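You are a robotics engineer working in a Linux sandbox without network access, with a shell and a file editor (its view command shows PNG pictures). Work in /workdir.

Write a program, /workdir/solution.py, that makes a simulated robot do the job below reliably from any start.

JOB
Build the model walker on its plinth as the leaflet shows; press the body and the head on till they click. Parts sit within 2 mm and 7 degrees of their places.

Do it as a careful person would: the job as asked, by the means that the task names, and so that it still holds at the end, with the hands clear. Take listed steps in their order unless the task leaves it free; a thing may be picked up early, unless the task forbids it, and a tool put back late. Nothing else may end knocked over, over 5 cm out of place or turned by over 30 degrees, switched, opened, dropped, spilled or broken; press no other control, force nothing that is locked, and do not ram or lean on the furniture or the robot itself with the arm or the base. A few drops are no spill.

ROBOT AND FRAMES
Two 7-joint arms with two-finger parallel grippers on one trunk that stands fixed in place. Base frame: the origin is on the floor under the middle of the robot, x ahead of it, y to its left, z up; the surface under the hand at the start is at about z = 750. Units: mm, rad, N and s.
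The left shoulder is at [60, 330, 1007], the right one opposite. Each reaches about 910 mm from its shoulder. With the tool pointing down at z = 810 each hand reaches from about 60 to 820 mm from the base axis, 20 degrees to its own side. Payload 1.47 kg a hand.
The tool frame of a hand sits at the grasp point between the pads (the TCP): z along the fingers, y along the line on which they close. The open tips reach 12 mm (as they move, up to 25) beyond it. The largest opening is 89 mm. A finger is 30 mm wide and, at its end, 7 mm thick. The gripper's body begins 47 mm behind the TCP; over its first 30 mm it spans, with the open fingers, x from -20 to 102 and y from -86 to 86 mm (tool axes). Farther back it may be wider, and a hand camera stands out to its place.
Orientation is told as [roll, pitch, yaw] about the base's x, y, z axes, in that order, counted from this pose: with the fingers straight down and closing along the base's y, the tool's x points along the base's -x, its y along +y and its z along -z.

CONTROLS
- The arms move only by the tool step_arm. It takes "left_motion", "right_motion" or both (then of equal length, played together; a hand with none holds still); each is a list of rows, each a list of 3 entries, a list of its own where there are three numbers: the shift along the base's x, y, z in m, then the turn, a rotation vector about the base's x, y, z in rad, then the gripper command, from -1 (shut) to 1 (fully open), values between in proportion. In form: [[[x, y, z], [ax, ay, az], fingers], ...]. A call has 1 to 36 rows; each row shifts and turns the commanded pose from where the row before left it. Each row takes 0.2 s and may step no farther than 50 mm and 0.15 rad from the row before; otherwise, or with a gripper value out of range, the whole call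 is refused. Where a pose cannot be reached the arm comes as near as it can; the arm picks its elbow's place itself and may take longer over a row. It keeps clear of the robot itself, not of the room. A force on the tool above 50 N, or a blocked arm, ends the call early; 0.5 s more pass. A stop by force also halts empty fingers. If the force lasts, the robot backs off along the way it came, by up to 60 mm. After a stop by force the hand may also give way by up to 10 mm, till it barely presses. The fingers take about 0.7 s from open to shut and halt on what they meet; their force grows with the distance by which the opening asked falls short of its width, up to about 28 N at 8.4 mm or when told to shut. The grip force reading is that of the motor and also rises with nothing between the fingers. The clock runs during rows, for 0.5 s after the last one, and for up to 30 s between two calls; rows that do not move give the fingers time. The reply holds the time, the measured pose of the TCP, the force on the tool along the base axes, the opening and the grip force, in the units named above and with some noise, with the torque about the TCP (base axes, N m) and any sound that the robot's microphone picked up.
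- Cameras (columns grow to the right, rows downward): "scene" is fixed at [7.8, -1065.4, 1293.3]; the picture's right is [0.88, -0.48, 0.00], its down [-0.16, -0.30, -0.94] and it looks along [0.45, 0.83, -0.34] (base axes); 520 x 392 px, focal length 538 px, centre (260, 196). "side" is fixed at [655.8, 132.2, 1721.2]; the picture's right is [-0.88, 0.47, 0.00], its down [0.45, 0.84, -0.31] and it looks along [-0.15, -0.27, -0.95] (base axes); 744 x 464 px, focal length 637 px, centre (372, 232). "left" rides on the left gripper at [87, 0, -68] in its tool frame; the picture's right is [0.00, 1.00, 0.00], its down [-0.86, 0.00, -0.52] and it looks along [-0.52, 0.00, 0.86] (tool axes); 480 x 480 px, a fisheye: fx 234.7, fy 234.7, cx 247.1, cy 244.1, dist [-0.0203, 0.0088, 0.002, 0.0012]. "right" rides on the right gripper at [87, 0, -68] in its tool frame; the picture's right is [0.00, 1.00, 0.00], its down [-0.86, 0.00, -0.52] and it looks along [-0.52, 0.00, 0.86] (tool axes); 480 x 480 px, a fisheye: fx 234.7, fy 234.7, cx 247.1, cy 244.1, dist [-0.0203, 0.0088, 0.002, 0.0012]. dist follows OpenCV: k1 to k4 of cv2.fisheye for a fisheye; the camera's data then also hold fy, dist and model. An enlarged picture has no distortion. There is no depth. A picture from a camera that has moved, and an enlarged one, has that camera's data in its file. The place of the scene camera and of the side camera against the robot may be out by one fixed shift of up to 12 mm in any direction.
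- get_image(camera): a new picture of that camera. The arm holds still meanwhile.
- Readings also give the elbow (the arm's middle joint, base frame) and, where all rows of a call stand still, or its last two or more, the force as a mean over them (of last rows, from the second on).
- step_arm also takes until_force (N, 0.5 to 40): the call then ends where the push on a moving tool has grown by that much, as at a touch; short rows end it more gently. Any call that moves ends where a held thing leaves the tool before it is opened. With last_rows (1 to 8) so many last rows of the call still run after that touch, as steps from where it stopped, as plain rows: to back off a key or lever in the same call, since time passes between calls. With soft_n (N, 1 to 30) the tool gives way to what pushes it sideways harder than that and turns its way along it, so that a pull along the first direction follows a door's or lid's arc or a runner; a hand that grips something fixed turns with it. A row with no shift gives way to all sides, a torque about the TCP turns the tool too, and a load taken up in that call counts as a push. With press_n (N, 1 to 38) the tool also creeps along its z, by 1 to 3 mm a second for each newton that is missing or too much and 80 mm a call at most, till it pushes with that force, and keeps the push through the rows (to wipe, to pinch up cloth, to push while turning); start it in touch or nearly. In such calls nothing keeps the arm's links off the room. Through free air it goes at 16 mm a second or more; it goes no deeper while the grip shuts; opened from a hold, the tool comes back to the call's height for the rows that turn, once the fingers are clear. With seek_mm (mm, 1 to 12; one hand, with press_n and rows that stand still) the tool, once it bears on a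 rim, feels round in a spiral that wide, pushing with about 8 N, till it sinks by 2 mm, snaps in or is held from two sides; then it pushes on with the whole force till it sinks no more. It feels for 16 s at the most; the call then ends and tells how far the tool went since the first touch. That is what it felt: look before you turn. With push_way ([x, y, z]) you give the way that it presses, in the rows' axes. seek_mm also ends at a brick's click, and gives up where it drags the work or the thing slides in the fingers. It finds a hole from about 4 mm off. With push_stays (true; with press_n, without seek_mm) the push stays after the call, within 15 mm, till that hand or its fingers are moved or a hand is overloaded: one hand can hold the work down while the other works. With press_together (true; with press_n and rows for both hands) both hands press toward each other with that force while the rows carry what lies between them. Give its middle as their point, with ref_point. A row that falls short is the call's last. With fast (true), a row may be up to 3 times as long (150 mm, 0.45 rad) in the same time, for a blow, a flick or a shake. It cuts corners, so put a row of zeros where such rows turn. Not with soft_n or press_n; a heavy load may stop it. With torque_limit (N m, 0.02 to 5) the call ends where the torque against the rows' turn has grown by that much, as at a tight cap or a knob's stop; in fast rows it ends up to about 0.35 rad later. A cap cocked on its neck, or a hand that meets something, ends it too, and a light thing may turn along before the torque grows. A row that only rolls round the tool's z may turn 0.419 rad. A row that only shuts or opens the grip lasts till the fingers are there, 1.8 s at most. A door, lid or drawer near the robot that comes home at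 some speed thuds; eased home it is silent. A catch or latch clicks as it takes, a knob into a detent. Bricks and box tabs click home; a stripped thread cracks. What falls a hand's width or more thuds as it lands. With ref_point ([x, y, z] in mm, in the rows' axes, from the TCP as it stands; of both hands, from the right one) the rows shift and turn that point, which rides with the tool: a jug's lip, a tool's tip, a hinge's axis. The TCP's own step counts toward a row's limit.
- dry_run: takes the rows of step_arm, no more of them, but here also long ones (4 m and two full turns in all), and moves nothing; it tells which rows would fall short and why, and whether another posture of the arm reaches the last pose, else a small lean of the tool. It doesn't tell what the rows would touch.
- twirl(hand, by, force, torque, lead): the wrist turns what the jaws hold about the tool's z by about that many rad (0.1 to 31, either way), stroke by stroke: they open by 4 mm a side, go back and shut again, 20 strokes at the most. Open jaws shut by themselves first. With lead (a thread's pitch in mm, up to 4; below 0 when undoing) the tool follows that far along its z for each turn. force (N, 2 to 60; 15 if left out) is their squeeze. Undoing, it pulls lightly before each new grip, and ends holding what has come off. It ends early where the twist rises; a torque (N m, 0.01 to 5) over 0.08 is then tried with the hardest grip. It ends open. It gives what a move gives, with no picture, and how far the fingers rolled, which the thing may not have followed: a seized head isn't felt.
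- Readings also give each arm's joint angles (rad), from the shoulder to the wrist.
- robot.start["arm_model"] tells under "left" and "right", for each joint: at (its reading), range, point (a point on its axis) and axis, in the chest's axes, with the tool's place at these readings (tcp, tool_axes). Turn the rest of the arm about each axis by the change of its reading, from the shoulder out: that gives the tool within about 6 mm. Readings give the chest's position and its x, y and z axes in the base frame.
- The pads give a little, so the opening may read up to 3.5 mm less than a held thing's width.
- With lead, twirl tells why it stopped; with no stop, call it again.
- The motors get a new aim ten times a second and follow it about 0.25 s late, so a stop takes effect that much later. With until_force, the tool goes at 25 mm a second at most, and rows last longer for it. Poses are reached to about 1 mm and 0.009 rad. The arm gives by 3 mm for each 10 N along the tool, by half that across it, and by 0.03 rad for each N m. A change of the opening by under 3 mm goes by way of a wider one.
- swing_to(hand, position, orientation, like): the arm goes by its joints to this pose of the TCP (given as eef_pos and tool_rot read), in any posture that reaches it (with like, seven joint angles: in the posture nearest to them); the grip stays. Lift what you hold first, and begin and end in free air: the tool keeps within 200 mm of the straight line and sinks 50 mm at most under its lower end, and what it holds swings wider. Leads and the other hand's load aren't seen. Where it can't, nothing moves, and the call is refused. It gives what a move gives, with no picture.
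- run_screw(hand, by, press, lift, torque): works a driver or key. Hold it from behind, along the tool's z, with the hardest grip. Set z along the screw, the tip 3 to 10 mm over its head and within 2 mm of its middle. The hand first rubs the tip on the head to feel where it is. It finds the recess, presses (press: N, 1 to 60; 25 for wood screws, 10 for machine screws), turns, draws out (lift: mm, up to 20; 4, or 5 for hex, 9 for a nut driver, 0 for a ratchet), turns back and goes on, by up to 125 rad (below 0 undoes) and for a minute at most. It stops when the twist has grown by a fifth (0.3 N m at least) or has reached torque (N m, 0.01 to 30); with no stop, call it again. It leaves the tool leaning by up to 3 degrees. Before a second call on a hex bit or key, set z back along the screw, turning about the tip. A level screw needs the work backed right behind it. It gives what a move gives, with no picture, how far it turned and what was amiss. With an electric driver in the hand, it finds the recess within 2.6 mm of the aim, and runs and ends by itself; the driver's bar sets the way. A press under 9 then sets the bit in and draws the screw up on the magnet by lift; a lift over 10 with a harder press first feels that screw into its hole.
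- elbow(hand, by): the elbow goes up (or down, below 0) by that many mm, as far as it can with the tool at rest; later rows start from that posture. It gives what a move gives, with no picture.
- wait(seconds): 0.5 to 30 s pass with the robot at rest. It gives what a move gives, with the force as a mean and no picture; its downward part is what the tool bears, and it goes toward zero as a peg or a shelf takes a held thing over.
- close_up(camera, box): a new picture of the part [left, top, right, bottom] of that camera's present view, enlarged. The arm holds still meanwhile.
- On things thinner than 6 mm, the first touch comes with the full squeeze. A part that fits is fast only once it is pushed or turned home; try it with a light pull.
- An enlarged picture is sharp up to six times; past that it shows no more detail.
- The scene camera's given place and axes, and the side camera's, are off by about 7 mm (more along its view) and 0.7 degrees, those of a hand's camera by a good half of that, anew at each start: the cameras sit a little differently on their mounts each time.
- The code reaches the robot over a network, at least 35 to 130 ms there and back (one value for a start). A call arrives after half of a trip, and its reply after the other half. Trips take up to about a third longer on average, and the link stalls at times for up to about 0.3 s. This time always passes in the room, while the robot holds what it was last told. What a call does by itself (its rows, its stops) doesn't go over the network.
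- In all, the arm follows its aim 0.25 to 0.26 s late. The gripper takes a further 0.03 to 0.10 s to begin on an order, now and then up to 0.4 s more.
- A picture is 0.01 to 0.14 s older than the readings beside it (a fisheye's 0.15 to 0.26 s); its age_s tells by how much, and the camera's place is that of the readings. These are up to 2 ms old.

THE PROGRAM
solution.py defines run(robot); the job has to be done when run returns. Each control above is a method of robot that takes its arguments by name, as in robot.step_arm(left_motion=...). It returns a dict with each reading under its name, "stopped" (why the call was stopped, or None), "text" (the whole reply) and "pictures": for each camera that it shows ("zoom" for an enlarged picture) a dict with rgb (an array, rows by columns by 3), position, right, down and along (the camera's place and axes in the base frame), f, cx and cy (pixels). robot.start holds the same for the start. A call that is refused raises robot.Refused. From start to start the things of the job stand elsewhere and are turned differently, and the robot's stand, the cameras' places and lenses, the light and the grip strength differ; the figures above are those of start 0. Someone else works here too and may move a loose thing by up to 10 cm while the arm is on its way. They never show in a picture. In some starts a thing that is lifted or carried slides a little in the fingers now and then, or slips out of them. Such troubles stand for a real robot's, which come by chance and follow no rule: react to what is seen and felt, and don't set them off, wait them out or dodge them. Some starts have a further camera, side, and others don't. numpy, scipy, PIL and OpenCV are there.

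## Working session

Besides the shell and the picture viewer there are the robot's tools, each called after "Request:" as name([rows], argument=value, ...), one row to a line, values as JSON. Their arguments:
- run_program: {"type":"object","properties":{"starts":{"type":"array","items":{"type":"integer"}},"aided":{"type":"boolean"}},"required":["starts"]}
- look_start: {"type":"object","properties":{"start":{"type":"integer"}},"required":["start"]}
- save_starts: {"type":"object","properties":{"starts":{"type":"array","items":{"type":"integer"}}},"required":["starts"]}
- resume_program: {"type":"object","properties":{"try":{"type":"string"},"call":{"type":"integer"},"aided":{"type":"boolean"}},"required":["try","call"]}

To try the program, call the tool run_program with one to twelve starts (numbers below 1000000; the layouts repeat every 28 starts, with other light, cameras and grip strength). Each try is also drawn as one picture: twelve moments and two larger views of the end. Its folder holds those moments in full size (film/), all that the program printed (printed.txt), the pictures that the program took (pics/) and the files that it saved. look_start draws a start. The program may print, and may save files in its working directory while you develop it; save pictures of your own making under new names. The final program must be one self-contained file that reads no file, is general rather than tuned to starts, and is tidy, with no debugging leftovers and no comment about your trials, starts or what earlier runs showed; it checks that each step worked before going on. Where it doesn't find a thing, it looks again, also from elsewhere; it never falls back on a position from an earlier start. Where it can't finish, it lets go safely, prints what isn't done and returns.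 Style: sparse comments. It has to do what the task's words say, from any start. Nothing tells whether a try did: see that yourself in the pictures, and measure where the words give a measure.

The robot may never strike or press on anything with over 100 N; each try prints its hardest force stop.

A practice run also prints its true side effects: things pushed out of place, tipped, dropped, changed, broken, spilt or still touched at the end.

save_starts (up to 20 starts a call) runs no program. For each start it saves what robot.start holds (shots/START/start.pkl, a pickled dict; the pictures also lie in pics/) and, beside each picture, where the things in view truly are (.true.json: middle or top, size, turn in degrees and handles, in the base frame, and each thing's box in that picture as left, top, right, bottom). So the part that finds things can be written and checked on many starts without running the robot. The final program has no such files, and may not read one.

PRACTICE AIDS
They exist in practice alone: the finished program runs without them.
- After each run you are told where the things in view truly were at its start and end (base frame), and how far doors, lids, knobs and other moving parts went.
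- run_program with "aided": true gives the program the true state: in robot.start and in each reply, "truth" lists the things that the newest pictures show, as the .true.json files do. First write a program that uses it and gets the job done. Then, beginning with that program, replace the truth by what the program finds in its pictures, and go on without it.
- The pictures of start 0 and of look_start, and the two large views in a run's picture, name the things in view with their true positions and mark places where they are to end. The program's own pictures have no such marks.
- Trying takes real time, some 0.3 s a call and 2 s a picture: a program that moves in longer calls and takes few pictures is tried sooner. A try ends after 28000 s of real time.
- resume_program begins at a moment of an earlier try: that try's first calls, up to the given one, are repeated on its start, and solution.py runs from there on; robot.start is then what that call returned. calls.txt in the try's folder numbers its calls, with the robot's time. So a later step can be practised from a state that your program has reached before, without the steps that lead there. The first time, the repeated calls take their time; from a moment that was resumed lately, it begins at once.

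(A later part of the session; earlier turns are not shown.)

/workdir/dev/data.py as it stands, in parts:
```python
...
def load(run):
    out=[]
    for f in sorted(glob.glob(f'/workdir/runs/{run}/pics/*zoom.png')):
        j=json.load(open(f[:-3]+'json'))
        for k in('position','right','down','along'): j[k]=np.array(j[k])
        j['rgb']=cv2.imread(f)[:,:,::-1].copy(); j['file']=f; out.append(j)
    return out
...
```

```bash
cd /workdir; cat src/l_build.py dev/hook.py dev/show.py; cat runs/018_start34/log.txt | tail -70
```

```text
# ---------------------------------------------------------------- building

TOUCH, CLICK = 5, 20        # N
ENTRY = 4                   # the gap before a joint at which a part is lined up


class Builder(Scout):
    def __init__(self, robot):
        super().__init__(robot)
        self.clicked = set()

    def resight(self, hand, thing):
        """Measures a loose thing from where the hand stands; tells whether it was where it was thought to be."""
        room, before = self.room, thing.pose
        views = [hand.eye.look(thing.centre, 2.2 * thing.shape.radius + 20)]
        seen = track(thing, views, room.besides(thing), (2, .04))
        if not credible(seen):
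            views.insert(0, self.look_afresh(thing.centre, 2.2 * thing.shape.radius + 50, views, [hand], others=room.besides(thing)))
            seen = recognise([thing.kind], thing.centre, views, room.besides(thing), room.likelihood)
            if not sure(seen):
                if thing in self.loose():
                    room.things.remove(thing)
                raise Trouble(f'the {thing.kind} is not where it was')
        thing.pose = seen.pose
        far, turn = gap(before, thing.pose, thing.shape.centre)
        return len(views) == 1 and far < 5 and turn < .12

    def grasp(self, hand, thing, hold):
        """Closes the hand on a thing if a close look bears the plan out."""
        self.use(hand).grip(hold.width + PLAY)
        hand.travel(backed(thing.pose @ hold.tool, HOVER))
        if not self.resight(hand, thing) or Site(self.room, thing, thing.pose).tightness(hold) == np.inf:
            return False
        tool = thing.pose @ hold.tool
        hand.move(backed(tool, 36), speed=60)
        hand.move(tool, speed=25, until_force=TOUCH)
        if gap(hand.pose, tool)[0] < 3:
            hand.grip(0)
            if abs(hand.opening - hold.width) < 4.5:
                hand.load, hand.hold = thing, hold
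                self.room.things.remove(thing)
                return True
            hand.grip(hold.width + PLAY)
        hand.move(backed(tool, HOVER), speed=60)
        raise Trouble(f'the fingers did not close on the {thing.kind} as planned')

    def release(self, hand):
        hand.check_load()
        thing, hand.load = hand.load, None
        self.room.things.append(thing)
        hand.grip(min(WIDEST, hand.opening + PLAY - 2))
        hand.move(backed(hand.pose, 36), speed=40, rest=0, until_force=TOUCH)
        hand.move(backed(hand.pose, HOVER - 36), speed=60, rest=2)

    def sight_load(self, hand):
        """Measures how a part sits in the fingers."""
        hand.check_load()
        thing = hand.load
        views = [hand.eye.look(thing.centre, 2.2 * thing.shape.radius + 10)]
        seen = track(thing, views, (), (3, .1))
        if not credible(seen):
            seen = recognise([thing.kind], thing.centre, views, (), lambda shape, T: np.interp(gap(T, thing.pose)[1], (.6, 2), (1, .7)))
            if not seen or not credible(seen):
                raise Trouble(f'the {thing.kind} is not seen in the fingers')
        thing.pose, hand.hold = seen.pose, hand.hold._replace(tool=inv(seen.pose) @ hand.pose)

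    def set_down(self, hand, goal):
        thing = hand.load
        hand.travel(shifted(goal, LIFT[-1]) @ hand.hold.tool)
        self.sight_load(hand)
        tool = goal @ hand.hold.tool
        if self.room.clearance(tool, hand_boxes(round(hand.opening) + PLAY, round(hand.opening))) < 0 or hand.solve(tool) is None:
            raise Trouble(f'the {thing.kind} has shifted in the fingers')
        hand.settle(shifted(tool, Z * 12))
        hand.step(-Z * 18, speed=10, until_force=3.5)
        self.release(hand)
        self.resight(hand, thing)

    def put_away(self, hand):
        """Sets down whatever is held, at a free place."""
        thing = hand.load
        try:
            self.sight_load(hand)
        except Trouble:
            hand.check_load()
        places = free_places(self.room, self.hands, thing, thing.centre, 70)
        for site, _ in set_downs(self.room, thing, places):
            if best_hold([hand], (site,), [[hand.hold]]):
                hand.travel(shifted(site.pose, LIFT[-1]) @ hand.hold.tool)
                break
        else:
            hand.travel(shifted(hand.pose, (places[0] - thing.centre) * (1, 1, 0)))
        hand.step(-Z * (thing.centre[2] - self.room.table), speed=20, until_force=3.5)
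        self.release(hand)
        if thing in self.loose():
            self.room.things.remove(thing)

    def stand_plinth(self):
        for _ in range(3):
            plinth = self.built[0]
            plan = plan_plinth(self.room, self.hands, plinth)
            if not plan:
                return
            if self.grasp(plan.hand, plinth, plan.hold):
                self.lift(plan.hand)
                self.set_down(plan.hand, plan.goal)

    def lift(self, hand):
        hand.step(LIFT[-1], speed=50)
        hand.check_load()

    def way_in(self, k):
        """Where a part is on its way to its place, counted from there: half in, lined up, waiting, and above the model."""
        step, R = STEPS[k], self.built[0].pose[:3, :3]
        lined = -(step.travel + ENTRY) * step.way
        waiting = lined + step.aside + Z * 3 * (step.way[2] < 0)
        above = waiting + Z * max(10, SHAPES[stage(self.built)].high[2] + 20 - step.place[2] - waiting[2])
        return [R @ offset for offset in (lined / 2, lined, waiting, above)]

    def bring(self, k):
        """Takes the part for a step in such a hold that it can go to its place; returns the hand."""
        kind = STEPS[k].kind
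        for _ in range(8):
            options = []
            for thing in self.loose(kind):
                target = Site(self.room, thing, self.place_of(k), self.way_in(k), steepest=.6, weight=1.6)
                options.append((plan_move(self.room, self.hands, thing, target), thing))
            options = [option for option in options if option[0]]
            if not options:
                raise Trouble(f'there is no way to take the {kind}' if self.loose(kind) else f'the {kind} is not to be seen')
            plan, thing = min(options, key=lambda option: option[0].cost)
            if self.grasp(plan.hand, thing, plan.hold):
                self.lift(plan.hand)
                if plan.final:
                    return plan.hand
                self.set_down(plan.hand, plan.goal)
        raise Trouble(f'no good hold on the {kind} was had')

    def sight_parents(self, hand, k, views):
        """Measures the parts that are to carry a part, with one more picture."""
        parents = [self.built[p] for p in STEPS[k].parents]
        views.append(hand.eye.look(np.mean([t.centre for t in parents], axis=0), 2.2 * parents[0].shape.radius + 20))
        for thing in parents:
            seen = track(thing, views, self.room.besides(thing) + [hand.load] * bool(hand.load) * (len(views) == 1), (2, .02))
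            if not credible(seen):
                raise Trouble(f'the {thing.kind} is not where it was')
            thing.pose = seen.pose

    def push_home(self, hand, k):
        """Pushes the held part along its way in; tells whether it came to its place."""
        step, place = STEPS[k], self.place_of(k)
        way = place[:3, :3] @ step.way

        def left():
            hand.check_load()
            return (place @ hand.hold.tool - hand.pose)[:3, 3] @ way

        self.link.heard.clear()
        hand.step(way * (left() + 2), speed=8, until_force=TOUCH)
        for force in (CLICK, 1.5 * CLICK) if step.clicks and left() < 4.5 else ():
            if not self.link.heard:
                hand.step(way * (left() + force / 2.5), speed=6, until_force=force)
        if step.clicks and self.link.heard:
            self.clicked.add(k)
        if left() < -.3:
            hand.step(way * left(), speed=6, rest=2)
        return k in self.clicked if step.clicks else left() < 1.5

    def attach(self, k):
        hand = self.bring(k)
        thing = hand.load
        _, lined, waiting, above = self.way_in(k)

        def tool(offset):
            return shifted(self.place_of(k), offset) @ hand.hold.tool

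        hand.travel(tool(above))
        for miss in (0 * X, 0 * X, *(self.place_of(k)[:3, :3] @ arc(Z, STEPS[k].way)).T[:2]):
            for offset in (waiting, lined + miss):
                self.sight_load(hand)
                self.sight_parents(hand, k, [])
                if self.room.clearance(tool(0), hand_boxes(round(hand.opening) + PLAY - 2, round(hand.opening))) < 0:
                    raise Trouble(f'the {thing.kind} has shifted in the fingers')
                hand.settle(tool(offset))
            if self.push_home(hand, k):
                break
            hand.move(tool(lined), speed=20)
        else:
            hand.move(tool(above), speed=40)
            raise Trouble(f'the {thing.kind} does not go in')
        self.built[k] = thing
        self.release(hand)
        self.check_seat(hand, k)

    def check_seat(self, hand, k):
        thing, views = self.built[k], []
        self.sight_parents(hand, k, views)
        views.insert(0, hand.eye.look(thing.centre, 2.2 * thing.shape.radius + 20))
        seen = track(thing, views, self.room.besides(thing))
        if not credible(seen):
            raise Trouble(f'the {thing.kind} has not stayed on the model')
        thing.pose = seen.pose

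    def work(self):
        self.learn_cameras()
        self.survey()
        self.stand_plinth()
        self.troubles = 0
        lost = False
        while self.troubles < 12:
            try:
                if lost:
                    for hand in self.hands:
                        if hand.load:
                            self.put_away(hand)
                    self.survey()
                    lost = False
                todo = [k for k in range(1, len(STEPS)) if k not in self.built]
                if not todo:
                    break
                self.attach(todo[0])
            except Trouble as trouble:
                print(f'Trying again: {trouble}.')
                self.troubles, lost = self.troubles + 1, True
        self.use(None)


def run(robot):
    Builder(robot).work()

# ---- development logging (not part of the final program)
import pickle as _pk, time as _tm, traceback as _tb
_NAME={'display plinth':'plinth','walker leg':'leg','walker hip block':'hip','walker body':'body','engine pack':'engine','claw arm':'claw','drill arm':'drill','walker head':'head'}
_G=dict(B=None,views=[],fits=[],depth=0,log=None,ncall=0,truth={})
def _log(*a):
    B=_G['B']; print('%5.0f c%-3d'%(B.link.reading['t'] if B else 0,_G['ncall']),'  '*_G['depth'],*a,file=_G['log'],flush=True)
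def _f(v,n=1): return '['+' '.join('%.*f'%(n,x) for x in v)+']'
_vi=View.__init__
def _vinit(s,eye,picture,tool,opening):
    _vi(s,eye,picture,tool,opening); s.n=len(_G['views']); s.truth=_G.get('last',[])
    _G['views'].append(dict(hand=eye.arm.name,tool=tool,opening=opening,truth=s.truth,call=_G['ncall']))
View.__init__=_vinit
_lc=Link.call
def _call(s,c,**k):
    _G['ncall']+=1
    try: r=_lc(s,c,**k)
    except Trouble as e:
        if c=='swing_to': _log('REFUSED',k['hand'],'from',_f(s.reading[k['hand']+'_eef_pos'],0),_f(s.reading[k['hand']+'_joint angles'],2),'to',_f(k['position'],0),_f(k['like'],2))
        raise
    if c=='swing_to':
        d=np.array(r[k['hand']+'_joint angles'])-k['like']
        if np.abs(d).max()>.3: _log('POSTURE',k['hand'],_f(k['like'],2),_f(d,2))
    t=r.get('truth'); 
    if t is not None:
        _G['last']=t if isinstance(t,list) else t['things']
    if c=='step_arm' and ('until_force' in k or r['stopped'] or r.get('heard')):
        h='left' if 'left_motion' in k else 'right'
        _log('step',_f(np.sum([x[0] for x in k[h+'_motion']],0)*1000),'uf',k.get('until_force'),'->',_f(r[h+'_eef_pos']),'F',_f(r[h+'_wrist_force']),'op',r[h+'_opening'],(r['stopped'] or '')[:60],r.get('heard') or '')
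    elif r.get('stopped') or r.get('heard'): _log(c,'STOPPED/HEARD',r.get('stopped'),r.get('heard'))
    return r
Link.call=_call
def _err(t):
    c=[x for x in t.views[0].truth if _NAME.get(x['name'])==t.kind]
    if not c: return ''
    x=min(c,key=lambda x:np.linalg.norm(t.centre-x['centre']))
    return 'err %s yaw %.1f tilt %.1f/%d'%(_f(t.centre-x['centre']),np.degrees(wrap(math.atan2(t.pose[1,0],t.pose[0,0])-np.radians(x['yaw']))),np.degrees(tilt(t.pose)),x['tilt'])
def _wrapfit(name):
    f=globals()[name]
    def g(*a,**k):
        t0=_tm.process_time(); T0=a[0].pose if name=='track' else None; t=f(*a,**k); views,others=(a[1],a[2]) if name=='track' else (a[2],a[3])
        _G['fits'].append(dict(name=name,arg=a[0].kind if name=='track' else list(a[0]),T0=T0 if name=='track' else a[1],kind=t and t.kind,T=t and t.pose,views=[v.n for v in views],others=[(o.kind,o.pose) for o in others],slack=a[3] if name=='track' and len(a)>3 else None,
            eyes={v.eye.arm.name:(v.eye.error,v.eye.zoom,v.eye.doubt,v.eye.balance) for v in views}))
        _log('#%d %s'%(len(_G['fits'])-1,name[:5]),*((t.kind,_f(t.centre,0),'ag %d/%d'%(t.agreement[0]*100,t.agreement[1]*100),'' if credible(t) else 'DOUBT',('moved %.1f/%.1f'%(gap(T0,t.pose,t.shape.centre)[0],np.degrees(gap(T0,t.pose)[1]))) if T0 is not None else 'riv %s'%([int(t.merit-r.merit) for r in t.rivals[:1]]),_err(t)) if t else ('none',)),'v',[v.n for v in views],'%.1fs'%(_tm.process_time()-t0))
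        return t
    globals()[name]=g
for _n in ('track','recognise'): _wrapfit(_n)
def _wrap(cls,name,before=None,after=None):
    f=getattr(cls,name)
    def g(s,*a,**k):
        _log(name,before(s,*a) if before else ''); _G['depth']+=1
        try:
            r=f(s,*a,**k)
            if after: _log('=>',after(s,r,*a))
            return r
        finally: _G['depth']-=1
    setattr(cls,name,g)
_wrap(Builder,'learn_cameras',None,lambda s,r:[(_f(h.eye.error[:3,3]),round(float(h.eye.zoom),4),round(float(h.eye.doubt),2)) for h in s.hands])
_wrap(Builder,'survey',None,lambda s,r:'missing %s built %s'%(s.missing(),sorted(s.built)))
_wrap(Builder,'grasp',lambda s,h,t,hold:'%s %s w%.1f slant %d tip %s flaw %.2f'%(h.name,t.kind,hold.width,np.degrees(slant(t.pose@hold.tool)),_f(apply(hold.tool,(0,0,tip_reach(hold.width))),0),hold.flaw),lambda s,r,h,*a:'%s op %.1f'%(r,h.opening))
_wrap(Builder,'set_down',lambda s,h,g:'%s tilt %d slant %d'%(_f(g[:3,3],0),np.degrees(tilt(g)),np.degrees(slant(g@h.hold.tool))))
_wrap(Builder,'put_away')
_wrap(Builder,'attach',lambda s,k:'%d %s'%(k,STEPS[k].kind))
def _mis(s,k): return _f(s.built[0].pose[:3,:3].T@offset(s.place_of(k),s.built[k].pose,s.built[k].shape)[:3])+' %.1f deg'%np.degrees(s.misfit(k)[1])
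_wrap(Builder,'check_seat',None,lambda s,r,h,k:_mis(s,k))
_wrap(Builder,'push_home',lambda s,h,k:_f(s.built[0].pose[:3,:3].T@(h.pose@inv(h.hold.tool)-s.place_of(k))[:3,3]),lambda s,r,h,k:'%s %s'%(r,_f(s.built[0].pose[:3,:3].T@(h.pose@inv(h.hold.tool)-s.place_of(k))[:3,3])))
_wrap(Builder,'review',None,lambda s,r,v:'%s '%r+' '.join('%d:%s'%(k,_mis(s,k)) for k in sorted(s.built) if k and all(p in s.built for p in STEPS[k].parents)))
_ti=Trouble.__init__
def _tinit(s,*a): _ti(s,*a); _G['log'] and _log('TROUBLE',*a)
Trouble.__init__=_tinit
_bi=Builder.__init__
def _binit(s,robot): _bi(s,robot); _G['B']=s
Builder.__init__=_binit
_run=run
def run(robot):
    _G['log']=open('log.txt','w'); t0=_tm.process_time()
    try: _run(robot)
    except Exception: _log(_tb.format_exc()); print(_tb.format_exc()[-600:])
    finally:
        _log('end cpu %.0f'%(_tm.process_time()-t0)); _pk.dump(dict(views=_G['views'],fits=_G['fits']),open('dev.pkl','wb'))
"""show.py RUN fitnumbers... -> /tmp/v.png overlays of logged fits (v12 = plain view 12)"""
exec(open('/workdir/dev/ds.py').read())
class Logged:
    def __init__(s,d):
        s.d=d if '/' in d else '/workdir/runs/'+d; D=pickle.load(open(s.d+'/dev.pkl','rb')); s.meta,s.fits=D['views'],D['fits']
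        s.F=[f for f in sorted(glob.glob(s.d+'/pics/*.png')) if '/000_' not in f and ('zoom' in f or 'left' in f or 'right' in f)]
        assert len(s.F)==len(s.meta),(len(s.F),len(s.meta))
        class R: start=pickle.load(open('/workdir/shots/0/start.pkl','rb')); Refused=ValueError
        s.link=Link(R); s.eyes={h:Eye(Arm(s.link,h)) for h in('left','right')}
    def view(s,n):
        m=s.meta[n]; v=View(s.eyes[m['hand']],readpic(s.F[n]),m['tool'],m['opening']); v.truth=m['truth']; v.n=n; return v
    def fit(s,i):
        f=s.fits[i]
        for h,(a,b,c,d) in f['eyes'].items(): e=s.eyes[h]; e.error,e.zoom,e.doubt,e.balance=a,b,c,d
        for k in [f['kind']]+(f['arg'] if isinstance(f['arg'],list) else []):
            if k and k not in SHAPES: stage([0]+[int(c) for c in k[6:]])
        return f,[s.view(n) for n in f['views']],[Thing(k,T) for k,T in f['others']]
if __name__=='__main__':
    L=Logged(sys.argv[1]); ims=[]; S=int(os.environ.get('S',300))
    for a in sys.argv[2:]:
        if a[0]=='v': im=cv2.resize(L.view(int(a[1:])).rgb[:,:,::-1],(S,S),interpolation=cv2.INTER_AREA); cv2.putText(im,a,(2,12),0,.4,(255,0,255),1); ims.append(im); continue
        f,V,O=L.fit(int(a))
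        for v in V[:3]: ims.append(overlay(v,SHAPES[f['kind']],f['T'],S,O,'#%s %s v%d'%(a,f['kind'],v.n),1.25))
    n=1500//S
    while len(ims)>n and len(ims)%n: ims.append(np.zeros_like(ims[0]))
    cv2.imwrite('/tmp/v.png',np.vstack([np.hstack(ims[i:i+n]) for i in range(0,len(ims),n)]))
    0 c0    learn_cameras 
    8 c6      #0 recog plinth [507 -91 770] ag 86/94  riv [2638] err [5.5 0.4 -4.6] yaw 0.0 tilt 0.3/0 v [3] 0.7s
   18 c12     TROUBLE swing_to was refused: it found no way there; nothing moved
   18 c12     REFUSED left from [347 -47 919] [0.85 -0.16 0.03 2.59 -0.62 0.18 -1.52] to [281 -123 901] [1.52 0.43 0.00 1.92 -1.02 1.41 2.41]
   22 c14     TROUBLE swing_to was refused: it found no way there; nothing moved
   22 c14     REFUSED left from [316 -81 872] [1.14 0.13 0.07 2.25 -0.82 0.80 0.44] to [281 -123 901] [1.52 0.43 0.00 1.92 -1.02 1.41 2.41]
   24 c16     TROUBLE swing_to was refused: it found no way there; nothing moved
   24 c16     REFUSED left from [303 -99 877] [1.30 0.28 0.07 2.08 -0.93 1.12 1.43] to [281 -123 901] [1.52 0.43 0.00 1.92 -1.02 1.41 2.41]
   24 c16   Traceback (most recent call last):
  File "solution.py", line 1851, in run
    try: _run(robot)
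         ~~~~^^^^^^^
  File "solution.py", line 1774, in run
    Builder(robot).work()
    ~~~~~~~~~~~~~~~~~~~^^
  File "solution.py", line 1750, in work
    self.learn_cameras()
    ~~~~~~~~~~~~~~~~~~^^
  File "solution.py", line 1827, in g
    r=f(s,*a,**k)
  File "solution.py", line 1423, in learn_cameras
    plinth.views.append(self.look_round(hand, plinth))
                        ~~~~~~~~~~~~~~~^^^^^^^^^^^^^^
  File "solution.py", line 1442, in look_round
    self.use(hand).travel(max(options, key=appeal)[0])
    ~~~~~~~~~~~~~~~~~~~~~^^^^^^^^^^^^^^^^^^^^^^^^^^^^^
  File "solution.py", line 1323, in travel
    self.swing(joints)
    ~~~~~~~~~~^^^^^^^^
  File "solution.py", line 400, in swing
    self.swing(joints, splits - 1)
    ~~~~~~~~~~^^^^^^^^^^^^^^^^^^^^
  File "solution.py", line 400, in swing
    self.swing(joints, splits - 1)
    ~~~~~~~~~~^^^^^^^^^^^^^^^^^^^^
  File "solution.py", line 394, in swing
    reply = self.link.call('swing_to', hand=self.name, position=T[:3, 3].tolist(), like=joints.tolist(),
                           orientation=Rotation.from_matrix(T[:3, :3] @ DOWN).as_euler('xyz').tolist())
  File "solution.py", line 1791, in _call
    try: r=_lc(s,c,**k)
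           ~~~^^^^^^^^^
  File "solution.py", line 320, in call
    raise Refusal(f'{control} was refused: {refusal}') from None
<run_path>.Refusal: swing_to was refused: it found no way there; nothing moved

   24 c16   end cpu 5
```

```bash
cd /workdir; cut -c1-210 runs/018_start35/log.txt | head -150; python - <<'E'
import pickle
s=pickle.load(open('/workdir/shots/0/start.pkl','rb'))
m=s['arm_model']['left']
for k in m: print(k,m[k])
E
```

```text
    0 c0    learn_cameras 
    8 c6      #0 recog plinth [667 -42 771] ag 84/83  riv [] err [4.2 2.7 -4.1] yaw -0.1 tilt 0.3/0 v [3] 0.7s
   48 c24     => [('[-1.0 0.9 2.4]', 0.9977, 0.55), ('[1.5 -1.4 -3.5]', 0.9971, 0.6)]
   48 c24   survey 
   56 c30     #1 recog plinth [663 -44 775] ag 81/85  riv [] err [0.4 0.5 0.1] yaw 0.0 tilt 0.2/0 v [15, 14] 1.5s
   56 c30     review 
   56 c30       #2 track plinth [663 -44 775] ag 81/85  moved 0.0/0.0 err [0.4 0.5 0.1] yaw 0.0 tilt 0.2/0 v [15, 14] 0.2s
   56 c30       => True 
   56 c32     #3 recog leg [668 80 792] ag 86/66  riv [] err [1.0 0.2 0.1] yaw 0.4 tilt 0.0/0 v [16, 17] 3.8s
   56 c34     #4 recog engine [701 -204 783] ag 78/86  riv [] err [0.3 -0.2 0.6] yaw 0.4 tilt 0.1/0 v [19, 18] 2.8s
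   56 c36     #5 recog body [498 -204 785] ag 80/73  riv [] err [-0.8 -0.7 -0.3] yaw -0.1 tilt 0.2/0 v [21, 20] 3.0s
   56 c38     #6 recog claw [511 -29 785] ag 82/72  riv [] err [-0.1 -0.3 0.9] yaw -0.7 tilt 0.2/0 v [23, 22] 2.7s
   56 c40     #7 recog leg [549 -300 793] ag 82/75  riv [] err [-0.4 -0.2 0.9] yaw -0.3 tilt 0.2/0 v [25, 24] 2.7s
   56 c42     #8 recog hip [650 -366 775] ag 79/80  riv [] err [-0.0 -0.2 0.8] yaw -0.1 tilt 0.4/0 v [27, 26] 2.2s
   56 c44     #9 recog head [646 -245 769] ag 76/79  riv [] err [0.5 -1.2 0.4] yaw -0.2 tilt 0.8/0 v [29, 28] 4.0s
   56 c46     #10 recog drill [430 -391 776] ag 81/70  riv [] err [-0.2 -1.1 0.8] yaw -0.4 tilt 0.3/0 v [31, 30] 3.2s
   56 c46     => missing [] built [0]
   56 c46   grasp right plinth w16.0 slant 0 tip [0 -0 20] flaw 0.82
   93 c50     #11 track plinth [662 -43 775] ag 83/91  moved 1.6/0.2 err [-0.5 1.8 -0.1] yaw 0.0 tilt 0.1/0 v [32] 0.1s
   97 c52     step [-0.5 -0.3 -36.1] uf 5 -> [661.4 -43.4 803.7] F [0.8 -0.4 0.0] op 27.4  
   98 c53     => True op 16.2
  100 c54   set_down [416 -100 750] tilt 0 slant 0
  103 c57     #12 track plinth [418 -101 817] ag 76/88  moved 1.6/0.6 err [0.0 0.3 0.5] yaw -0.1 tilt 0.6/0 v [33] 0.1s
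  111 c62     step [0.0 0.0 -18.0] uf 3.5 -> [414.3 -99.7 794.5] F [-0.3 -0.5 -3.1] op 16.2 stopped in row 8 (right hand): the force on the tool changed 
  114 c64     step [-0.0 -0.2 36.0] uf 5 -> [414.0 -99.4 831.8] F [-0.4 -0.5 0.6] op 25.6  
  115 c66     #13 track plinth [416 -101 767] ag 83/93  moved 0.6/0.2 err [0.1 0.3 0.8] yaw -0.1 tilt 0.1/0 v [34] 0.1s
  115 c66   attach 1 leg
  115 c66     grasp left leg w16.2 slant 0 tip [-0 -0 38] flaw 0.62
  124 c70       #14 track leg [668 80 793] ag 87/77  moved 0.6/0.1 err [0.9 0.2 0.7] yaw 0.3 tilt 0.1/0 v [35] 0.1s
  128 c72       step [0.3 0.6 -35.5] uf 5 -> [673.2 79.9 822.3] F [0.3 0.1 1.2] op 28.6  
  129 c73       => True op 16.2
  135 c76     swing_to STOPPED/HEARD stopped (left hand): the held thing left the tool; the commanded pose is now the measured one thud
  135 c76     TROUBLE the swing was stopped: stopped (left hand): the held thing left the tool; the commanded pose is now the measured one
  135 c76     TROUBLE the leg has left the fingers
  135 c76   survey 
  139 c82     review 
  139 c82       #15 track plinth [416 -100 768] ag 86/90  moved 1.0/0.0 err [-0.1 0.8 1.7] yaw -0.1 tilt 0.1/0 v [39, 38] 0.2s
  139 c82       => True 
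  139 c84     #16 recog engine [701 -204 783] ag 79/87  riv [] err [-0.1 -0.0 0.8] yaw 0.4 tilt 0.0/0 v [41, 40] 2.0s
  139 c85     #17 recog leg [538 -40 753] ag 81/29 DOUBT riv [] err [-0.9 14.7 -17.0] yaw -46.6 tilt 110.5/93 v [42] 1.4s
  139 c86     #18 recog body [497 -202 784] ag 72/70  riv [] err [-1.7 0.9 -1.1] yaw -0.1 tilt 0.1/0 v [43] 1.2s
  139 c87     #19 recog head [640 -255 790] ag 59/59 DOUBT riv [10] err [-5.1 -10.8 20.7] yaw 177.6 tilt 80.3/0 v [44] 1.4s
  139 c88     #20 recog leg [548 -299 791] ag 77/73  riv [] err [-1.0 0.8 -0.8] yaw -0.5 tilt 0.2/0 v [45] 0.8s
  139 c89     #21 recog body [497 -202 784] ag 71/70  riv [] err [-1.7 0.9 -1.2] yaw -0.1 tilt 0.1/0 v [46] 1.1s
  139 c90     #22 recog body [497 -202 784] ag 71/71  riv [] err [-1.7 1.0 -1.2] yaw -0.1 tilt 0.1/0 v [47] 1.6s
  139 c92     #23 recog hip [817 44 763] ag 52/7 DOUBT riv [73] err [166.7 409.8 -11.0] yaw 88.7 tilt 167.0/0 v [48, 49] 2.7s
  139 c92     #24 recog leg [538 -51 766] ag 87/78  riv [] err [-1.1 3.9 -3.7] yaw 7.8 tilt 92.9/93 v [42] 0.7s
  165 c95     #25 recog leg [539 -54 769] ag 89/63  riv [] err [-0.2 0.9 -1.5] yaw 7.1 tilt 92.7/93 v [50, 42] 1.4s
  165 c95     #26 recog leg [548 -299 791] ag 77/73  riv [] err [-1.0 0.8 -0.8] yaw -0.5 tilt 0.2/0 v [45] 0.7s
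  174 c97     #27 recog leg [550 -300 792] ag 78/39 DOUBT riv [] err [0.7 0.5 -0.0] yaw -0.2 tilt 0.1/0 v [51, 45] 1.5s
  178 c99     #28 recog leg [549 -300 792] ag 83/54  riv [] err [0.3 0.5 0.1] yaw -0.1 tilt 0.1/0 v [52, 51, 45] 1.9s
  178 c99     #29 recog body [497 -202 784] ag 72/70  riv [] err [-1.7 0.9 -1.1] yaw -0.1 tilt 0.1/0 v [43] 0.6s
  183 c101    #30 recog body [498 -203 784] ag 78/77  riv [] err [-1.2 -0.4 -0.8] yaw -0.1 tilt 0.2/0 v [53, 43] 1.5s
  183 c101    #31 recog head [640 -255 790] ag 59/59 DOUBT riv [27] err [-5.1 -10.8 20.7] yaw 177.6 tilt 80.3/0 v [44] 0.6s
  189 c103    #32 recog head [646 -244 767] ag 79/83  riv [] err [0.5 -0.1 -1.7] yaw -0.2 tilt 0.2/0 v [54, 44] 1.4s
  189 c103    => missing [] built [0]
  189 c103  attach 1 leg
  189 c103    grasp right leg w16.2 slant 0 tip [-0 -0 38] flaw 0.62
  200 c107      #33 track leg [549 -298 792] ag 86/74  moved 1.3/0.3 err [-0.4 1.5 -0.0] yaw -0.3 tilt 0.0/0 v [55] 0.1s
  204 c109      step [0.1 -0.3 -36.0] uf 5 -> [545.2 -298.2 821.7] F [-0.2 -0.8 0.7] op 28.3  
  205 c110      => True op 15.9
  211 c115    #34 track leg [433 -103 837] ag 87/79  moved 1.1/0.9 err [-0.1 0.0 0.4] yaw 0.0 tilt 0.5/0 v [56] 0.1s
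  211 c116    #35 track plinth [416 -101 767] ag 78/95  moved 0.8/0.1 err [0.4 0.3 1.4] yaw -0.1 tilt 0.1/0 v [57] 0.1s
  216 c121    #36 track leg [433 -103 820] ag 88/80  moved 0.4/0.4 err [-0.1 -0.1 0.2] yaw 0.3 tilt 0.5/0 v [58] 0.1s
  216 c122    #37 track plinth [416 -101 767] ag 72/95  moved 0.4/0.1 err [0.4 0.3 1.0] yaw -0.1 tilt 0.0/0 v [59] 0.1s
  218 c123    push_home [-0.0 0.3 13.9]
  221 c124      step [0.0 0.0 -15.9] uf 5 -> [428.1 -106.8 830.6] F [-0.8 0.2 2.3] op 15.9  
  222 c125      => True [0.7 0.2 -1.0]
  225 c127    step [-0.0 -0.2 36.0] uf 5 -> [427.9 -106.9 867.3] F [0.6 0.2 0.0] op 25.6  
  226 c128    check_seat 
  226 c129      #38 track plinth [416 -101 767] ag 79/93  moved 0.3/0.2 err [0.2 0.1 1.1] yaw -0.1 tilt 0.1/0 v [60] 0.1s
  226 c130      #39 track leg [431 -103 801] ag 83/75  moved 0.7/0.3 err [-1.0 0.2 0.0] yaw -0.4 tilt 0.1/0 v [61, 60] 0.1s
  226 c130      => [0.8 0.2 -1.7] 0.4 deg
  226 c130  attach 2 leg
  226 c130    grasp left leg w42.2 slant 12 tip [2 -5 2] flaw 0.85
  235 c134      #40 track leg [539 -55 769] ag 91/71  moved 1.5/0.5 err [-0.4 -0.4 -0.7] yaw -2.1 tilt 92.5/93 v [62] 0.1s
  239 c136      step [-4.2 -7.5 -35.7] uf 5 -> [561.9 -25.7 790.0] F [-0.6 -0.2 0.1] op 54.3  
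  240 c137      => True op 41.9
  242 c138    set_down [455 132 762] tilt 92 slant 12
  246 c142      #41 track leg [429 107 812] ag 89/76  moved 2.9/1.6 err [-0.3 0.4 -0.1] yaw 0.7 tilt 91.6/92 v [63] 0.1s
  254 c147      step [0.0 0.0 -18.0] uf 3.5 -> [453.9 139.0 781.0] F [-0.2 -0.1 0.5] op 41.9 stopped in row 7 (left hand): the force on the tool changed  
  257 c149      step [4.4 5.6 35.3] uf 5 -> [458.5 144.1 815.6] F [-0.1 0.1 0.5] op 51.9  
  258 c151      #42 track leg [430 108 760] ag 92/72  moved 0.8/0.4 err [-0.1 -0.6 -1.1] yaw 5.3 tilt 92.5/93 v [64] 0.1s
  258 c151    grasp left leg w19.7 slant 62 tip [-8 -1 20] flaw 0.83
  265 c156      #43 track leg [431 110 758] ag 90/76  moved 2.4/0.3 err [0.9 0.8 -2.7] yaw 12.7 tilt 92.5/93 v [65] 0.1s
  270 c158      step [19.6 25.5 -16.6] uf 5 -> [429.6 99.7 778.3] F [0.5 0.3 -0.6] op 32.2  
  271 c159      => True op 19.0
  272 c160    set_down [440 116 750] tilt 0 slant 29
  277 c163      #44 track leg [435 118 833] ag 80/79  moved 2.1/1.5 err [-0.3 -0.1 0.1] yaw -0.1 tilt 1.3/3 v [66] 0.1s
  284 c168      step [0.0 0.0 -18.0] uf 3.5 -> [452.5 134.9 792.1] F [-0.3 -0.3 0.9] op 18.6 stopped in row 8 (left hand): the force on the tool changed  
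  288 c170      step [10.3 13.7 31.6] uf 5 -> [463.5 148.6 824.3] F [0.0 -0.3 -0.5] op 28.9  
  289 c172      #45 track leg [436 120 784] ag 89/78  moved 0.6/0.5 err [0.6 -0.3 0.6] yaw -0.1 tilt 0.1/0 v [67] 0.1s
  289 c172    grasp left leg w16.2 slant 0 tip [4 -0 38] flaw 0.72
  292 c175      #46 track leg [436 120 783] ag 88/77  moved 1.1/0.2 err [0.6 -0.4 -0.5] yaw -0.2 tilt 0.1/0 v [68] 0.1s
  296 c177      step [-0.1 1.2 -35.6] uf 5 -> [437.2 114.7 812.3] F [1.3 1.2 -0.5] op 28.9  
  297 c178      => True op 15.8
  301 c180    swing_to STOPPED/HEARD stopped (left hand): the held thing left the tool; the commanded pose is now the measured one None
  301 c180    TROUBLE the swing was stopped: stopped (left hand): the held thing left the tool; the commanded pose is now the measured one
  301 c180    TROUBLE the leg has left the fingers
  301 c180  survey 
  306 c186    review 
  306 c186      #47 track plinth [416 -100 767] ag 79/89  moved 1.1/0.2 err [0.3 1.1 1.4] yaw -0.1 tilt 0.1/0 v [72, 71] 0.2s
  306 c186      #48 track leg [431 -102 802] ag 85/75  moved 1.1/0.3 err [-0.5 0.6 0.9] yaw -0.2 tilt 0.2/0 v [72, 71] 0.1s
  306 c186      => True 1:[0.4 0.5 -1.1] 0.2 deg
  306 c188    #49 recog engine [701 -204 783] ag 78/87  riv [] err [0.3 -0.1 0.6] yaw 0.4 tilt 0.0/0 v [74, 73] 2.0s
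  306 c190    #50 recog leg [401 -11 761] ag 88/66  riv [] err [-0.6 0.9 -0.4] yaw 3.4 tilt 92.7/93 v [75, 76] 2.6s
  306 c191    #51 recog body [498 -202 784] ag 72/69  riv [] err [-0.9 0.7 -0.9] yaw -0.1 tilt 0.1/0 v [77] 1.5s
  306 c192    #52 recog head [645 -244 772] ag 72/31 DOUBT riv [13] err [-0.0 0.2 3.1] yaw -85.5 tilt 90.5/0 v [78] 2.2s
  306 c193    #53 recog hip [650 -366 773] ag 81/79  riv [] err [0.3 0.3 -0.8] yaw -0.2 tilt 0.2/0 v [79] 0.9s
  306 c194    #54 recog body [498 -202 784] ag 72/70  riv [] err [-0.9 0.7 -0.9] yaw -0.1 tilt 0.1/0 v [80] 1.1s
  306 c196    #55 recog none v [82, 81] 1.5s
  306 c198    #56 recog hip [821 46 766] ag 51/5 DOUBT riv [133] err [171.0 412.3 -8.1] yaw 88.8 tilt 166.6/0 v [83, 84] 1.9s
  306 c199    #57 recog hip [632 529 766] ag 42/15 DOUBT riv [49] err [-17.7 894.6 -8.0] yaw 90.1 tilt 83.2/0 v [85] 0.9s
  306 c200    #58 recog hip [576 532 762] ag 44/15 DOUBT riv [129] err [-74.5 898.0 -11.9] yaw -86.9 tilt 133.1/0 v [86] 1.0s
  306 c200    #59 recog hip [650 -366 773] ag 80/79  riv [] err [0.3 0.3 -0.8] yaw -0.2 tilt 0.2/0 v [79] 0.5s
  333 c203    #60 recog hip [650 -366 774] ag 85/76  riv [801] err [-0.3 -0.0 0.3] yaw -0.2 tilt 0.1/0 v [87, 79] 1.9s
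  333 c203    #61 recog body [498 -202 784] ag 72/70  riv [] err [-0.9 0.7 -0.9] yaw -0.1 tilt 0.1/0 v [80] 0.9s
  338 c205    #62 recog body [498 -203 785] ag 81/77  riv [] err [-0.6 0.1 -0.3] yaw 0.1 tilt 0.2/0 v [88, 80] 2.0s
  338 c205    #63 recog head [646 -245 771] ag 67/50  riv [65] err [1.1 -0.6 1.6] yaw 175.8 tilt 153.2/0 v [78] 0.8s
  344 c207    #64 recog head [646 -246 769] ag 77/66  riv [386] err [0.6 -1.6 -0.4] yaw -0.1 tilt 0.2/0 v [89, 78] 1.5s
  344 c207    => missing [] built [0, 1]
  344 c207  attach 2 leg
  344 c207    grasp left leg w19.7 slant 62 tip [-11 -1 17] flaw 0.95
  358 c212      #65 track leg [402 -11 759] ag 91/77  moved 2.0/0.3 err [0.1 0.8 -2.2] yaw 9.5 tilt 92.7/93 v [90] 0.1s
  362 c214      step [26.1 16.3 -16.7] uf 5 -> [397.8 -18.7 781.2] F [-0.2 -0.4 -0.1] op 32.0  
  362 c215      => True op 19.2
  364 c216    set_down [440 116 750] tilt 0 slant 29
  370 c220      #66 track leg [438 122 832] ag 80/78  moved 1.8/1.1 err [-0.7 0.6 0.4] yaw -0.4 tilt 0.9/0 v [91] 0.1s
  376 c225      step [0.0 0.0 -18.0] uf 3.5 -> [458.5 127.7 800.2] F [0.2 0.2 0.8] op 18.8 stopped in row 2 (left hand): the force on the tool changed  
  379 c227      step [15.7 9.9 30.9] uf 5 -> [473.1 137.3 832.3] F [-0.3 -0.4 0.0] op 28.6  
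  381 c229      #67 track leg [437 120 784] ag 88/81  moved 11.2/0.4 err [-0.8 0.1 0.6] yaw -0.5 tilt 0.3/0 v [92] 0.1s
  381 c229    grasp left leg w16.2 slant 0 tip [4 -0 38] flaw 0.72
  384 c232      #68 track leg [437 119 783] ag 86/77  moved 1.1/0.5 err [-0.7 -0.7 -0.0] yaw -0.6 tilt 0.3/0 v [93] 0.1s
  388 c234      step [-1.2 -1.8 -36.0] uf 5 -> [436.5 112.0 813.0] F [0.2 0.5 1.1] op 28.6  
  389 c235      => True op 16.2
  393 c239    #69 track leg [404 -88 889] ag 87/80  moved 1.4/0.9 err [-0.7 1.5 -0.8] yaw -0.6 tilt 0.4/0 v [94] 0.1s
  393 c240    #70 track plinth [416 -100 766] ag 79/92  moved 1.5/0.2 err [0.4 1.3 -0.0] yaw -0.0 tilt 0.3/0 v [95] 0.1s
  400 c245    #71 track leg [403 -87 818] ag 58/64 DOUBT moved 0.3/0.3 err [-0.6 0.9 -0.2] yaw 0.1 tilt 0.3/0 v [96] 0.0s
  400 c245    #72 recog leg [403 -87 818] ag 58/64 DOUBT riv [] err [-0.6 0.9 -0.2] yaw 0.1 tilt 0.4/0 v [96] 0.3s
  400 c245    TROUBLE the leg is not seen in the fingers
  400 c245  put_away 
  400 c246    #73 track leg [403 -87 818] ag 58/65 DOUBT moved 0.2/0.3 err [-0.6 0.9 -0.3] yaw 0.1 tilt 0.3/0 v [97] 0.0s
  400 c246    #74 recog leg [403 -87 818] ag 58/64 DOUBT riv [] err [-0.6 0.9 -0.3] yaw 0.1 tilt 0.4/0 v [97] 0.4s
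  400 c246    TROUBLE the leg is not seen in the fingers
  408 c250    step [0.0 0.0 -84.2] uf 3.5 -> [436.1 93.5 813.0] F [-0.3 -0.7 0.3] op 16.2 stopped in row 15 (left hand): the force on the tool changed 
  411 c252    step [-0.3 0.1 36.0] uf 5 -> [434.9 93.9 848.6] F [0.0 -0.5 0.4] op 25.6  
  412 c253  survey 
  416 c258    review 
  416 c258      #75 track plinth [416 -101 767] ag 82/91  moved 1.5/0.2 err [-0.2 0.4 1.0] yaw -0.1 tilt 0.1/0 v [100] 0.1s
  416 c258      #76 track leg [431 -101 801] ag 87/76  moved 2.0/0.2 err [-1.3 1.9 -0.5] yaw -0.4 tilt 0.1/0 v [100] 0.0s
at [0.47368, -0.12479, 0.0267, 1.97065, 0.00332, 1.29573, -2.64208]
range [[-3.05433, 3.05433], [-2.02458, 2.05949], [-3.05433, 3.05433], [-0.05236, 3.15905], [-3.05433, 3.05433], [-1.65806, 3.10669], [-3.05433, 3.05433]]
point [[60.0, 330.0, 0.0], [60.0, 330.0, 0.0], [27.5, 346.6, 290.7], [73.2, 321.6, 297.3], [381.0, 153.5, 278.8], [381.0, 153.5, 278.8], [447.7, 117.1, 181.8]]
axis [[0.0, 0.0, -1.0], [0.4561, 0.8899, 0.0], [0.1108, -0.0568, -0.9922], [0.4795, 0.8775, 0.0033], [-0.845, 0.4607, 0.2716], [0.4787, 0.878, 0.0001], [0.0, -0.0001, 1.0]]
slides [False, False, False, False, False, False, False]
tcp [447.7, 117.2, 32.0]
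tool_axes [[-1.0, -0.0003, 0.0], [-0.0003, 1.0, 0.0001], [0.0, 0.0001, -1.0]]
```

```bash
cd /workdir; cut -c1-190 runs/018_start35/log.txt | sed -n '150,215p'; grep -c . runs/018_start35/log.txt; tail -5 runs/018_start35/calls.txt | cut -c1-250
```

```text
  416 c258      #76 track leg [431 -101 801] ag 87/76  moved 2.0/0.2 err [-1.3 1.9 -0.5] yaw -0.4 tilt 0.1/0 v [100] 0.0s
  416 c258      => True 1:[1.5 -1.2 -2.0] 0.4 deg
  416 c259    #77 recog leg [443 95 783] ag 84/73  riv [] err [0.2 -0.6 0.2] yaw 0.3 tilt 0.3/0 v [101] 0.9s
  416 c261    #78 recog body [498 -204 785] ag 74/71  riv [] err [-0.9 -0.7 -0.1] yaw -0.1 tilt 0.2/0 v [103, 102] 4.4s
  416 c262    #79 recog engine [701 -203 782] ag 77/83  riv [] err [0.5 0.6 -0.4] yaw 0.4 tilt 0.1/0 v [104] 1.2s
  416 c264    #80 recog claw [511 -29 785] ag 77/69  riv [] err [-0.1 -0.0 1.3] yaw -0.6 tilt 0.1/0 v [106, 105] 2.2s
  416 c265    #81 recog head [646 -244 767] ag 69/82  riv [140] err [0.8 0.3 -2.0] yaw -0.0 tilt 0.4/0 v [107] 1.2s
  416 c266    #82 recog drill [428 -390 772] ag 75/74  riv [] err [-1.7 0.0 -2.8] yaw -0.6 tilt 0.3/0 v [108] 1.0s
  416 c268    #83 recog none v [110, 109] 1.3s
  416 c270    #84 recog drill [518 -200 782] ag 24/34 DOUBT riv [28] err [88.2 189.9 7.5] yaw -154.1 tilt 168.4/0 v [112, 111] 3.0s
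  416 c271    #85 recog hip [595 535 764] ag 50/15 DOUBT riv [43] err [-55.2 900.6 -10.0] yaw 83.2 tilt 79.1/0 v [113] 1.2s
  416 c272    #86 recog hip [610 583 749] ag 53/0 DOUBT riv [35] err [-40.4 949.4 -24.9] yaw 77.2 tilt 76.2/0 v [114] 1.0s
  416 c273    #87 recog hip [543 593 759] ag 24/0 DOUBT riv [] err [-107.5 958.9 -14.9] yaw 128.1 tilt 99.8/0 v [115] 0.9s
  416 c273    #88 recog leg [443 95 783] ag 84/73  riv [] err [0.2 -0.6 0.2] yaw 0.3 tilt 0.3/0 v [101] 0.8s
  448 c276    #89 recog leg [443 97 784] ag 89/75  riv [] err [0.5 0.9 0.7] yaw 0.4 tilt 0.3/0 v [116, 101] 1.7s
  448 c276    #90 recog engine [701 -203 782] ag 77/83  riv [] err [0.5 0.6 -0.4] yaw 0.4 tilt 0.1/0 v [104] 0.7s
  454 c278    #91 recog engine [702 -204 783] ag 80/88  riv [] err [0.6 0.4 0.6] yaw 0.3 tilt 0.1/0 v [117, 104] 2.1s
  454 c278    #92 recog drill [428 -390 772] ag 75/73  riv [] err [-1.8 0.0 -3.2] yaw -0.6 tilt 0.7/0 v [108] 0.7s
  463 c281    #93 recog drill [430 -391 775] ag 78/74  riv [] err [-0.1 -0.5 -0.2] yaw -0.7 tilt 0.3/0 v [118, 108] 1.8s
  463 c281    #94 recog head [646 -244 767] ag 69/82  riv [147] err [0.7 0.2 -1.9] yaw -0.0 tilt 0.5/0 v [107] 1.0s
  469 c283    #95 recog head [646 -245 768] ag 80/76  riv [374] err [1.1 -1.2 -0.6] yaw -0.2 tilt 0.2/0 v [119, 107] 1.7s
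  469 c283    => missing [] built [0, 1]
  469 c283  attach 2 leg
  469 c283    grasp left leg w16.2 slant 0 tip [4 -0 38] flaw 0.72
  478 c287      #96 track leg [442 96 783] ag 87/75  moved 1.6/0.2 err [-0.6 -0.3 0.3] yaw 0.2 tilt 0.3/0 v [120] 0.1s
  482 c289      step [-0.2 0.1 -36.2] uf 5 -> [437.2 94.0 812.2] F [-0.1 0.9 0.9] op 27.5  
  483 c290      => True op 15.9
  488 c294    #97 track leg [403 -89 891] ag 88/82  moved 0.9/0.5 err [-0.8 1.4 -0.3] yaw -0.4 tilt 0.4/0 v [121] 0.0s
  488 c295    #98 track plinth [416 -100 766] ag 77/92  moved 1.6/0.3 err [-0.2 1.5 -0.2] yaw -0.0 tilt 0.4/0 v [122] 0.1s
  494 c300    #99 track leg [404 -88 819] ag 56/67 DOUBT moved 0.9/0.2 err [-0.8 1.4 -0.7] yaw 0.2 tilt 0.1/0 v [123] 0.1s
  494 c300    #100 recog leg [404 -88 819] ag 56/67 DOUBT riv [] err [-0.8 1.4 -0.7] yaw 0.2 tilt 0.1/0 v [123] 0.4s
  494 c300    TROUBLE the leg is not seen in the fingers
  494 c300  put_away 
  494 c301    #101 track leg [404 -88 819] ag 55/67 DOUBT moved 0.8/0.2 err [-0.9 1.4 -0.8] yaw 0.2 tilt 0.1/0 v [124] 0.0s
  494 c301    #102 recog leg [404 -88 819] ag 55/67 DOUBT riv [] err [-0.9 1.4 -0.8] yaw 0.2 tilt 0.1/0 v [124] 0.3s
  494 c301    TROUBLE the leg is not seen in the fingers
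  494 c301    TROUBLE there is no clear way
  494 c301  put_away 
  494 c302    #103 track leg [404 -88 819] ag 55/68 DOUBT moved 0.9/0.2 err [-0.9 1.4 -0.7] yaw 0.2 tilt 0.1/0 v [125] 0.1s
  494 c302    #104 recog leg [404 -88 819] ag 55/68 DOUBT riv [] err [-0.9 1.4 -0.7] yaw 0.2 tilt 0.1/0 v [125] 0.5s
  494 c302    TROUBLE the leg is not seen in the fingers
  494 c302    TROUBLE there is no clear way
  494 c302  put_away 
  494 c303    #105 track leg [404 -88 819] ag 55/67 DOUBT moved 0.9/0.2 err [-0.9 1.4 -0.7] yaw 0.2 tilt 0.2/0 v [126] 0.1s
  494 c303    #106 recog leg [403 -95 817] ag 52/30 DOUBT riv [70] err [-2.4 -5.6 -2.8] yaw -81.3 tilt 5.0/0 v [126] 0.4s
  494 c303    TROUBLE the leg is not seen in the fingers
  494 c303    TROUBLE there is no clear way
  494 c303  put_away 
  494 c304    #107 track leg [404 -88 819] ag 55/67 DOUBT moved 0.9/0.2 err [-0.9 1.4 -0.7] yaw 0.2 tilt 0.2/0 v [127] 0.1s
  494 c304    #108 recog leg [404 -88 819] ag 55/67 DOUBT riv [] err [-0.9 1.3 -0.6] yaw 0.2 tilt 0.1/0 v [127] 0.5s
  494 c304    TROUBLE the leg is not seen in the fingers
  494 c304    TROUBLE there is no clear way
  494 c304  put_away 
  494 c305    #109 track leg [404 -88 819] ag 55/67 DOUBT moved 0.9/0.2 err [-0.9 1.4 -0.7] yaw 0.2 tilt 0.2/0 v [128] 0.1s
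  494 c305    #110 recog leg [404 -88 819] ag 55/67 DOUBT riv [] err [-0.9 1.4 -0.6] yaw 0.2 tilt 0.1/0 v [128] 0.5s
  494 c305    TROUBLE the leg is not seen in the fingers
  494 c305    TROUBLE there is no clear way
  494 c305  put_away 
  494 c306    #111 track leg [404 -88 819] ag 55/66 DOUBT moved 0.9/0.2 err [-0.9 1.4 -0.7] yaw 0.3 tilt 0.2/0 v [129] 0.0s
  494 c306    #112 recog leg [407 -95 820] ag 49/39 DOUBT riv [49] err [2.2 -6.1 0.3] yaw -90.6 tilt 1.0/0 v [129] 0.3s
  494 c306    TROUBLE the leg is not seen in the fingers
  494 c306    TROUBLE there is no clear way
  494 c306  put_away 
  494 c307    #113 track leg [404 -88 819] ag 56/67 DOUBT moved 0.9/0.2 err [-0.9 1.4 -0.7] yaw 0.2 tilt 0.2/0 v [130] 0.1s
  494 c307    #114 recog leg [404 -88 819] ag 56/67 DOUBT riv [] err [-0.9 1.4 -0.7] yaw 0.2 tilt 0.2/0 v [130] 0.4s
  494 c307    TROUBLE the leg is not seen in the fingers
242
304 496.8 s close_up
305 497.5 s close_up
306 498.2 s close_up
307 498.7 s close_up
308 499.4 s close_up
```

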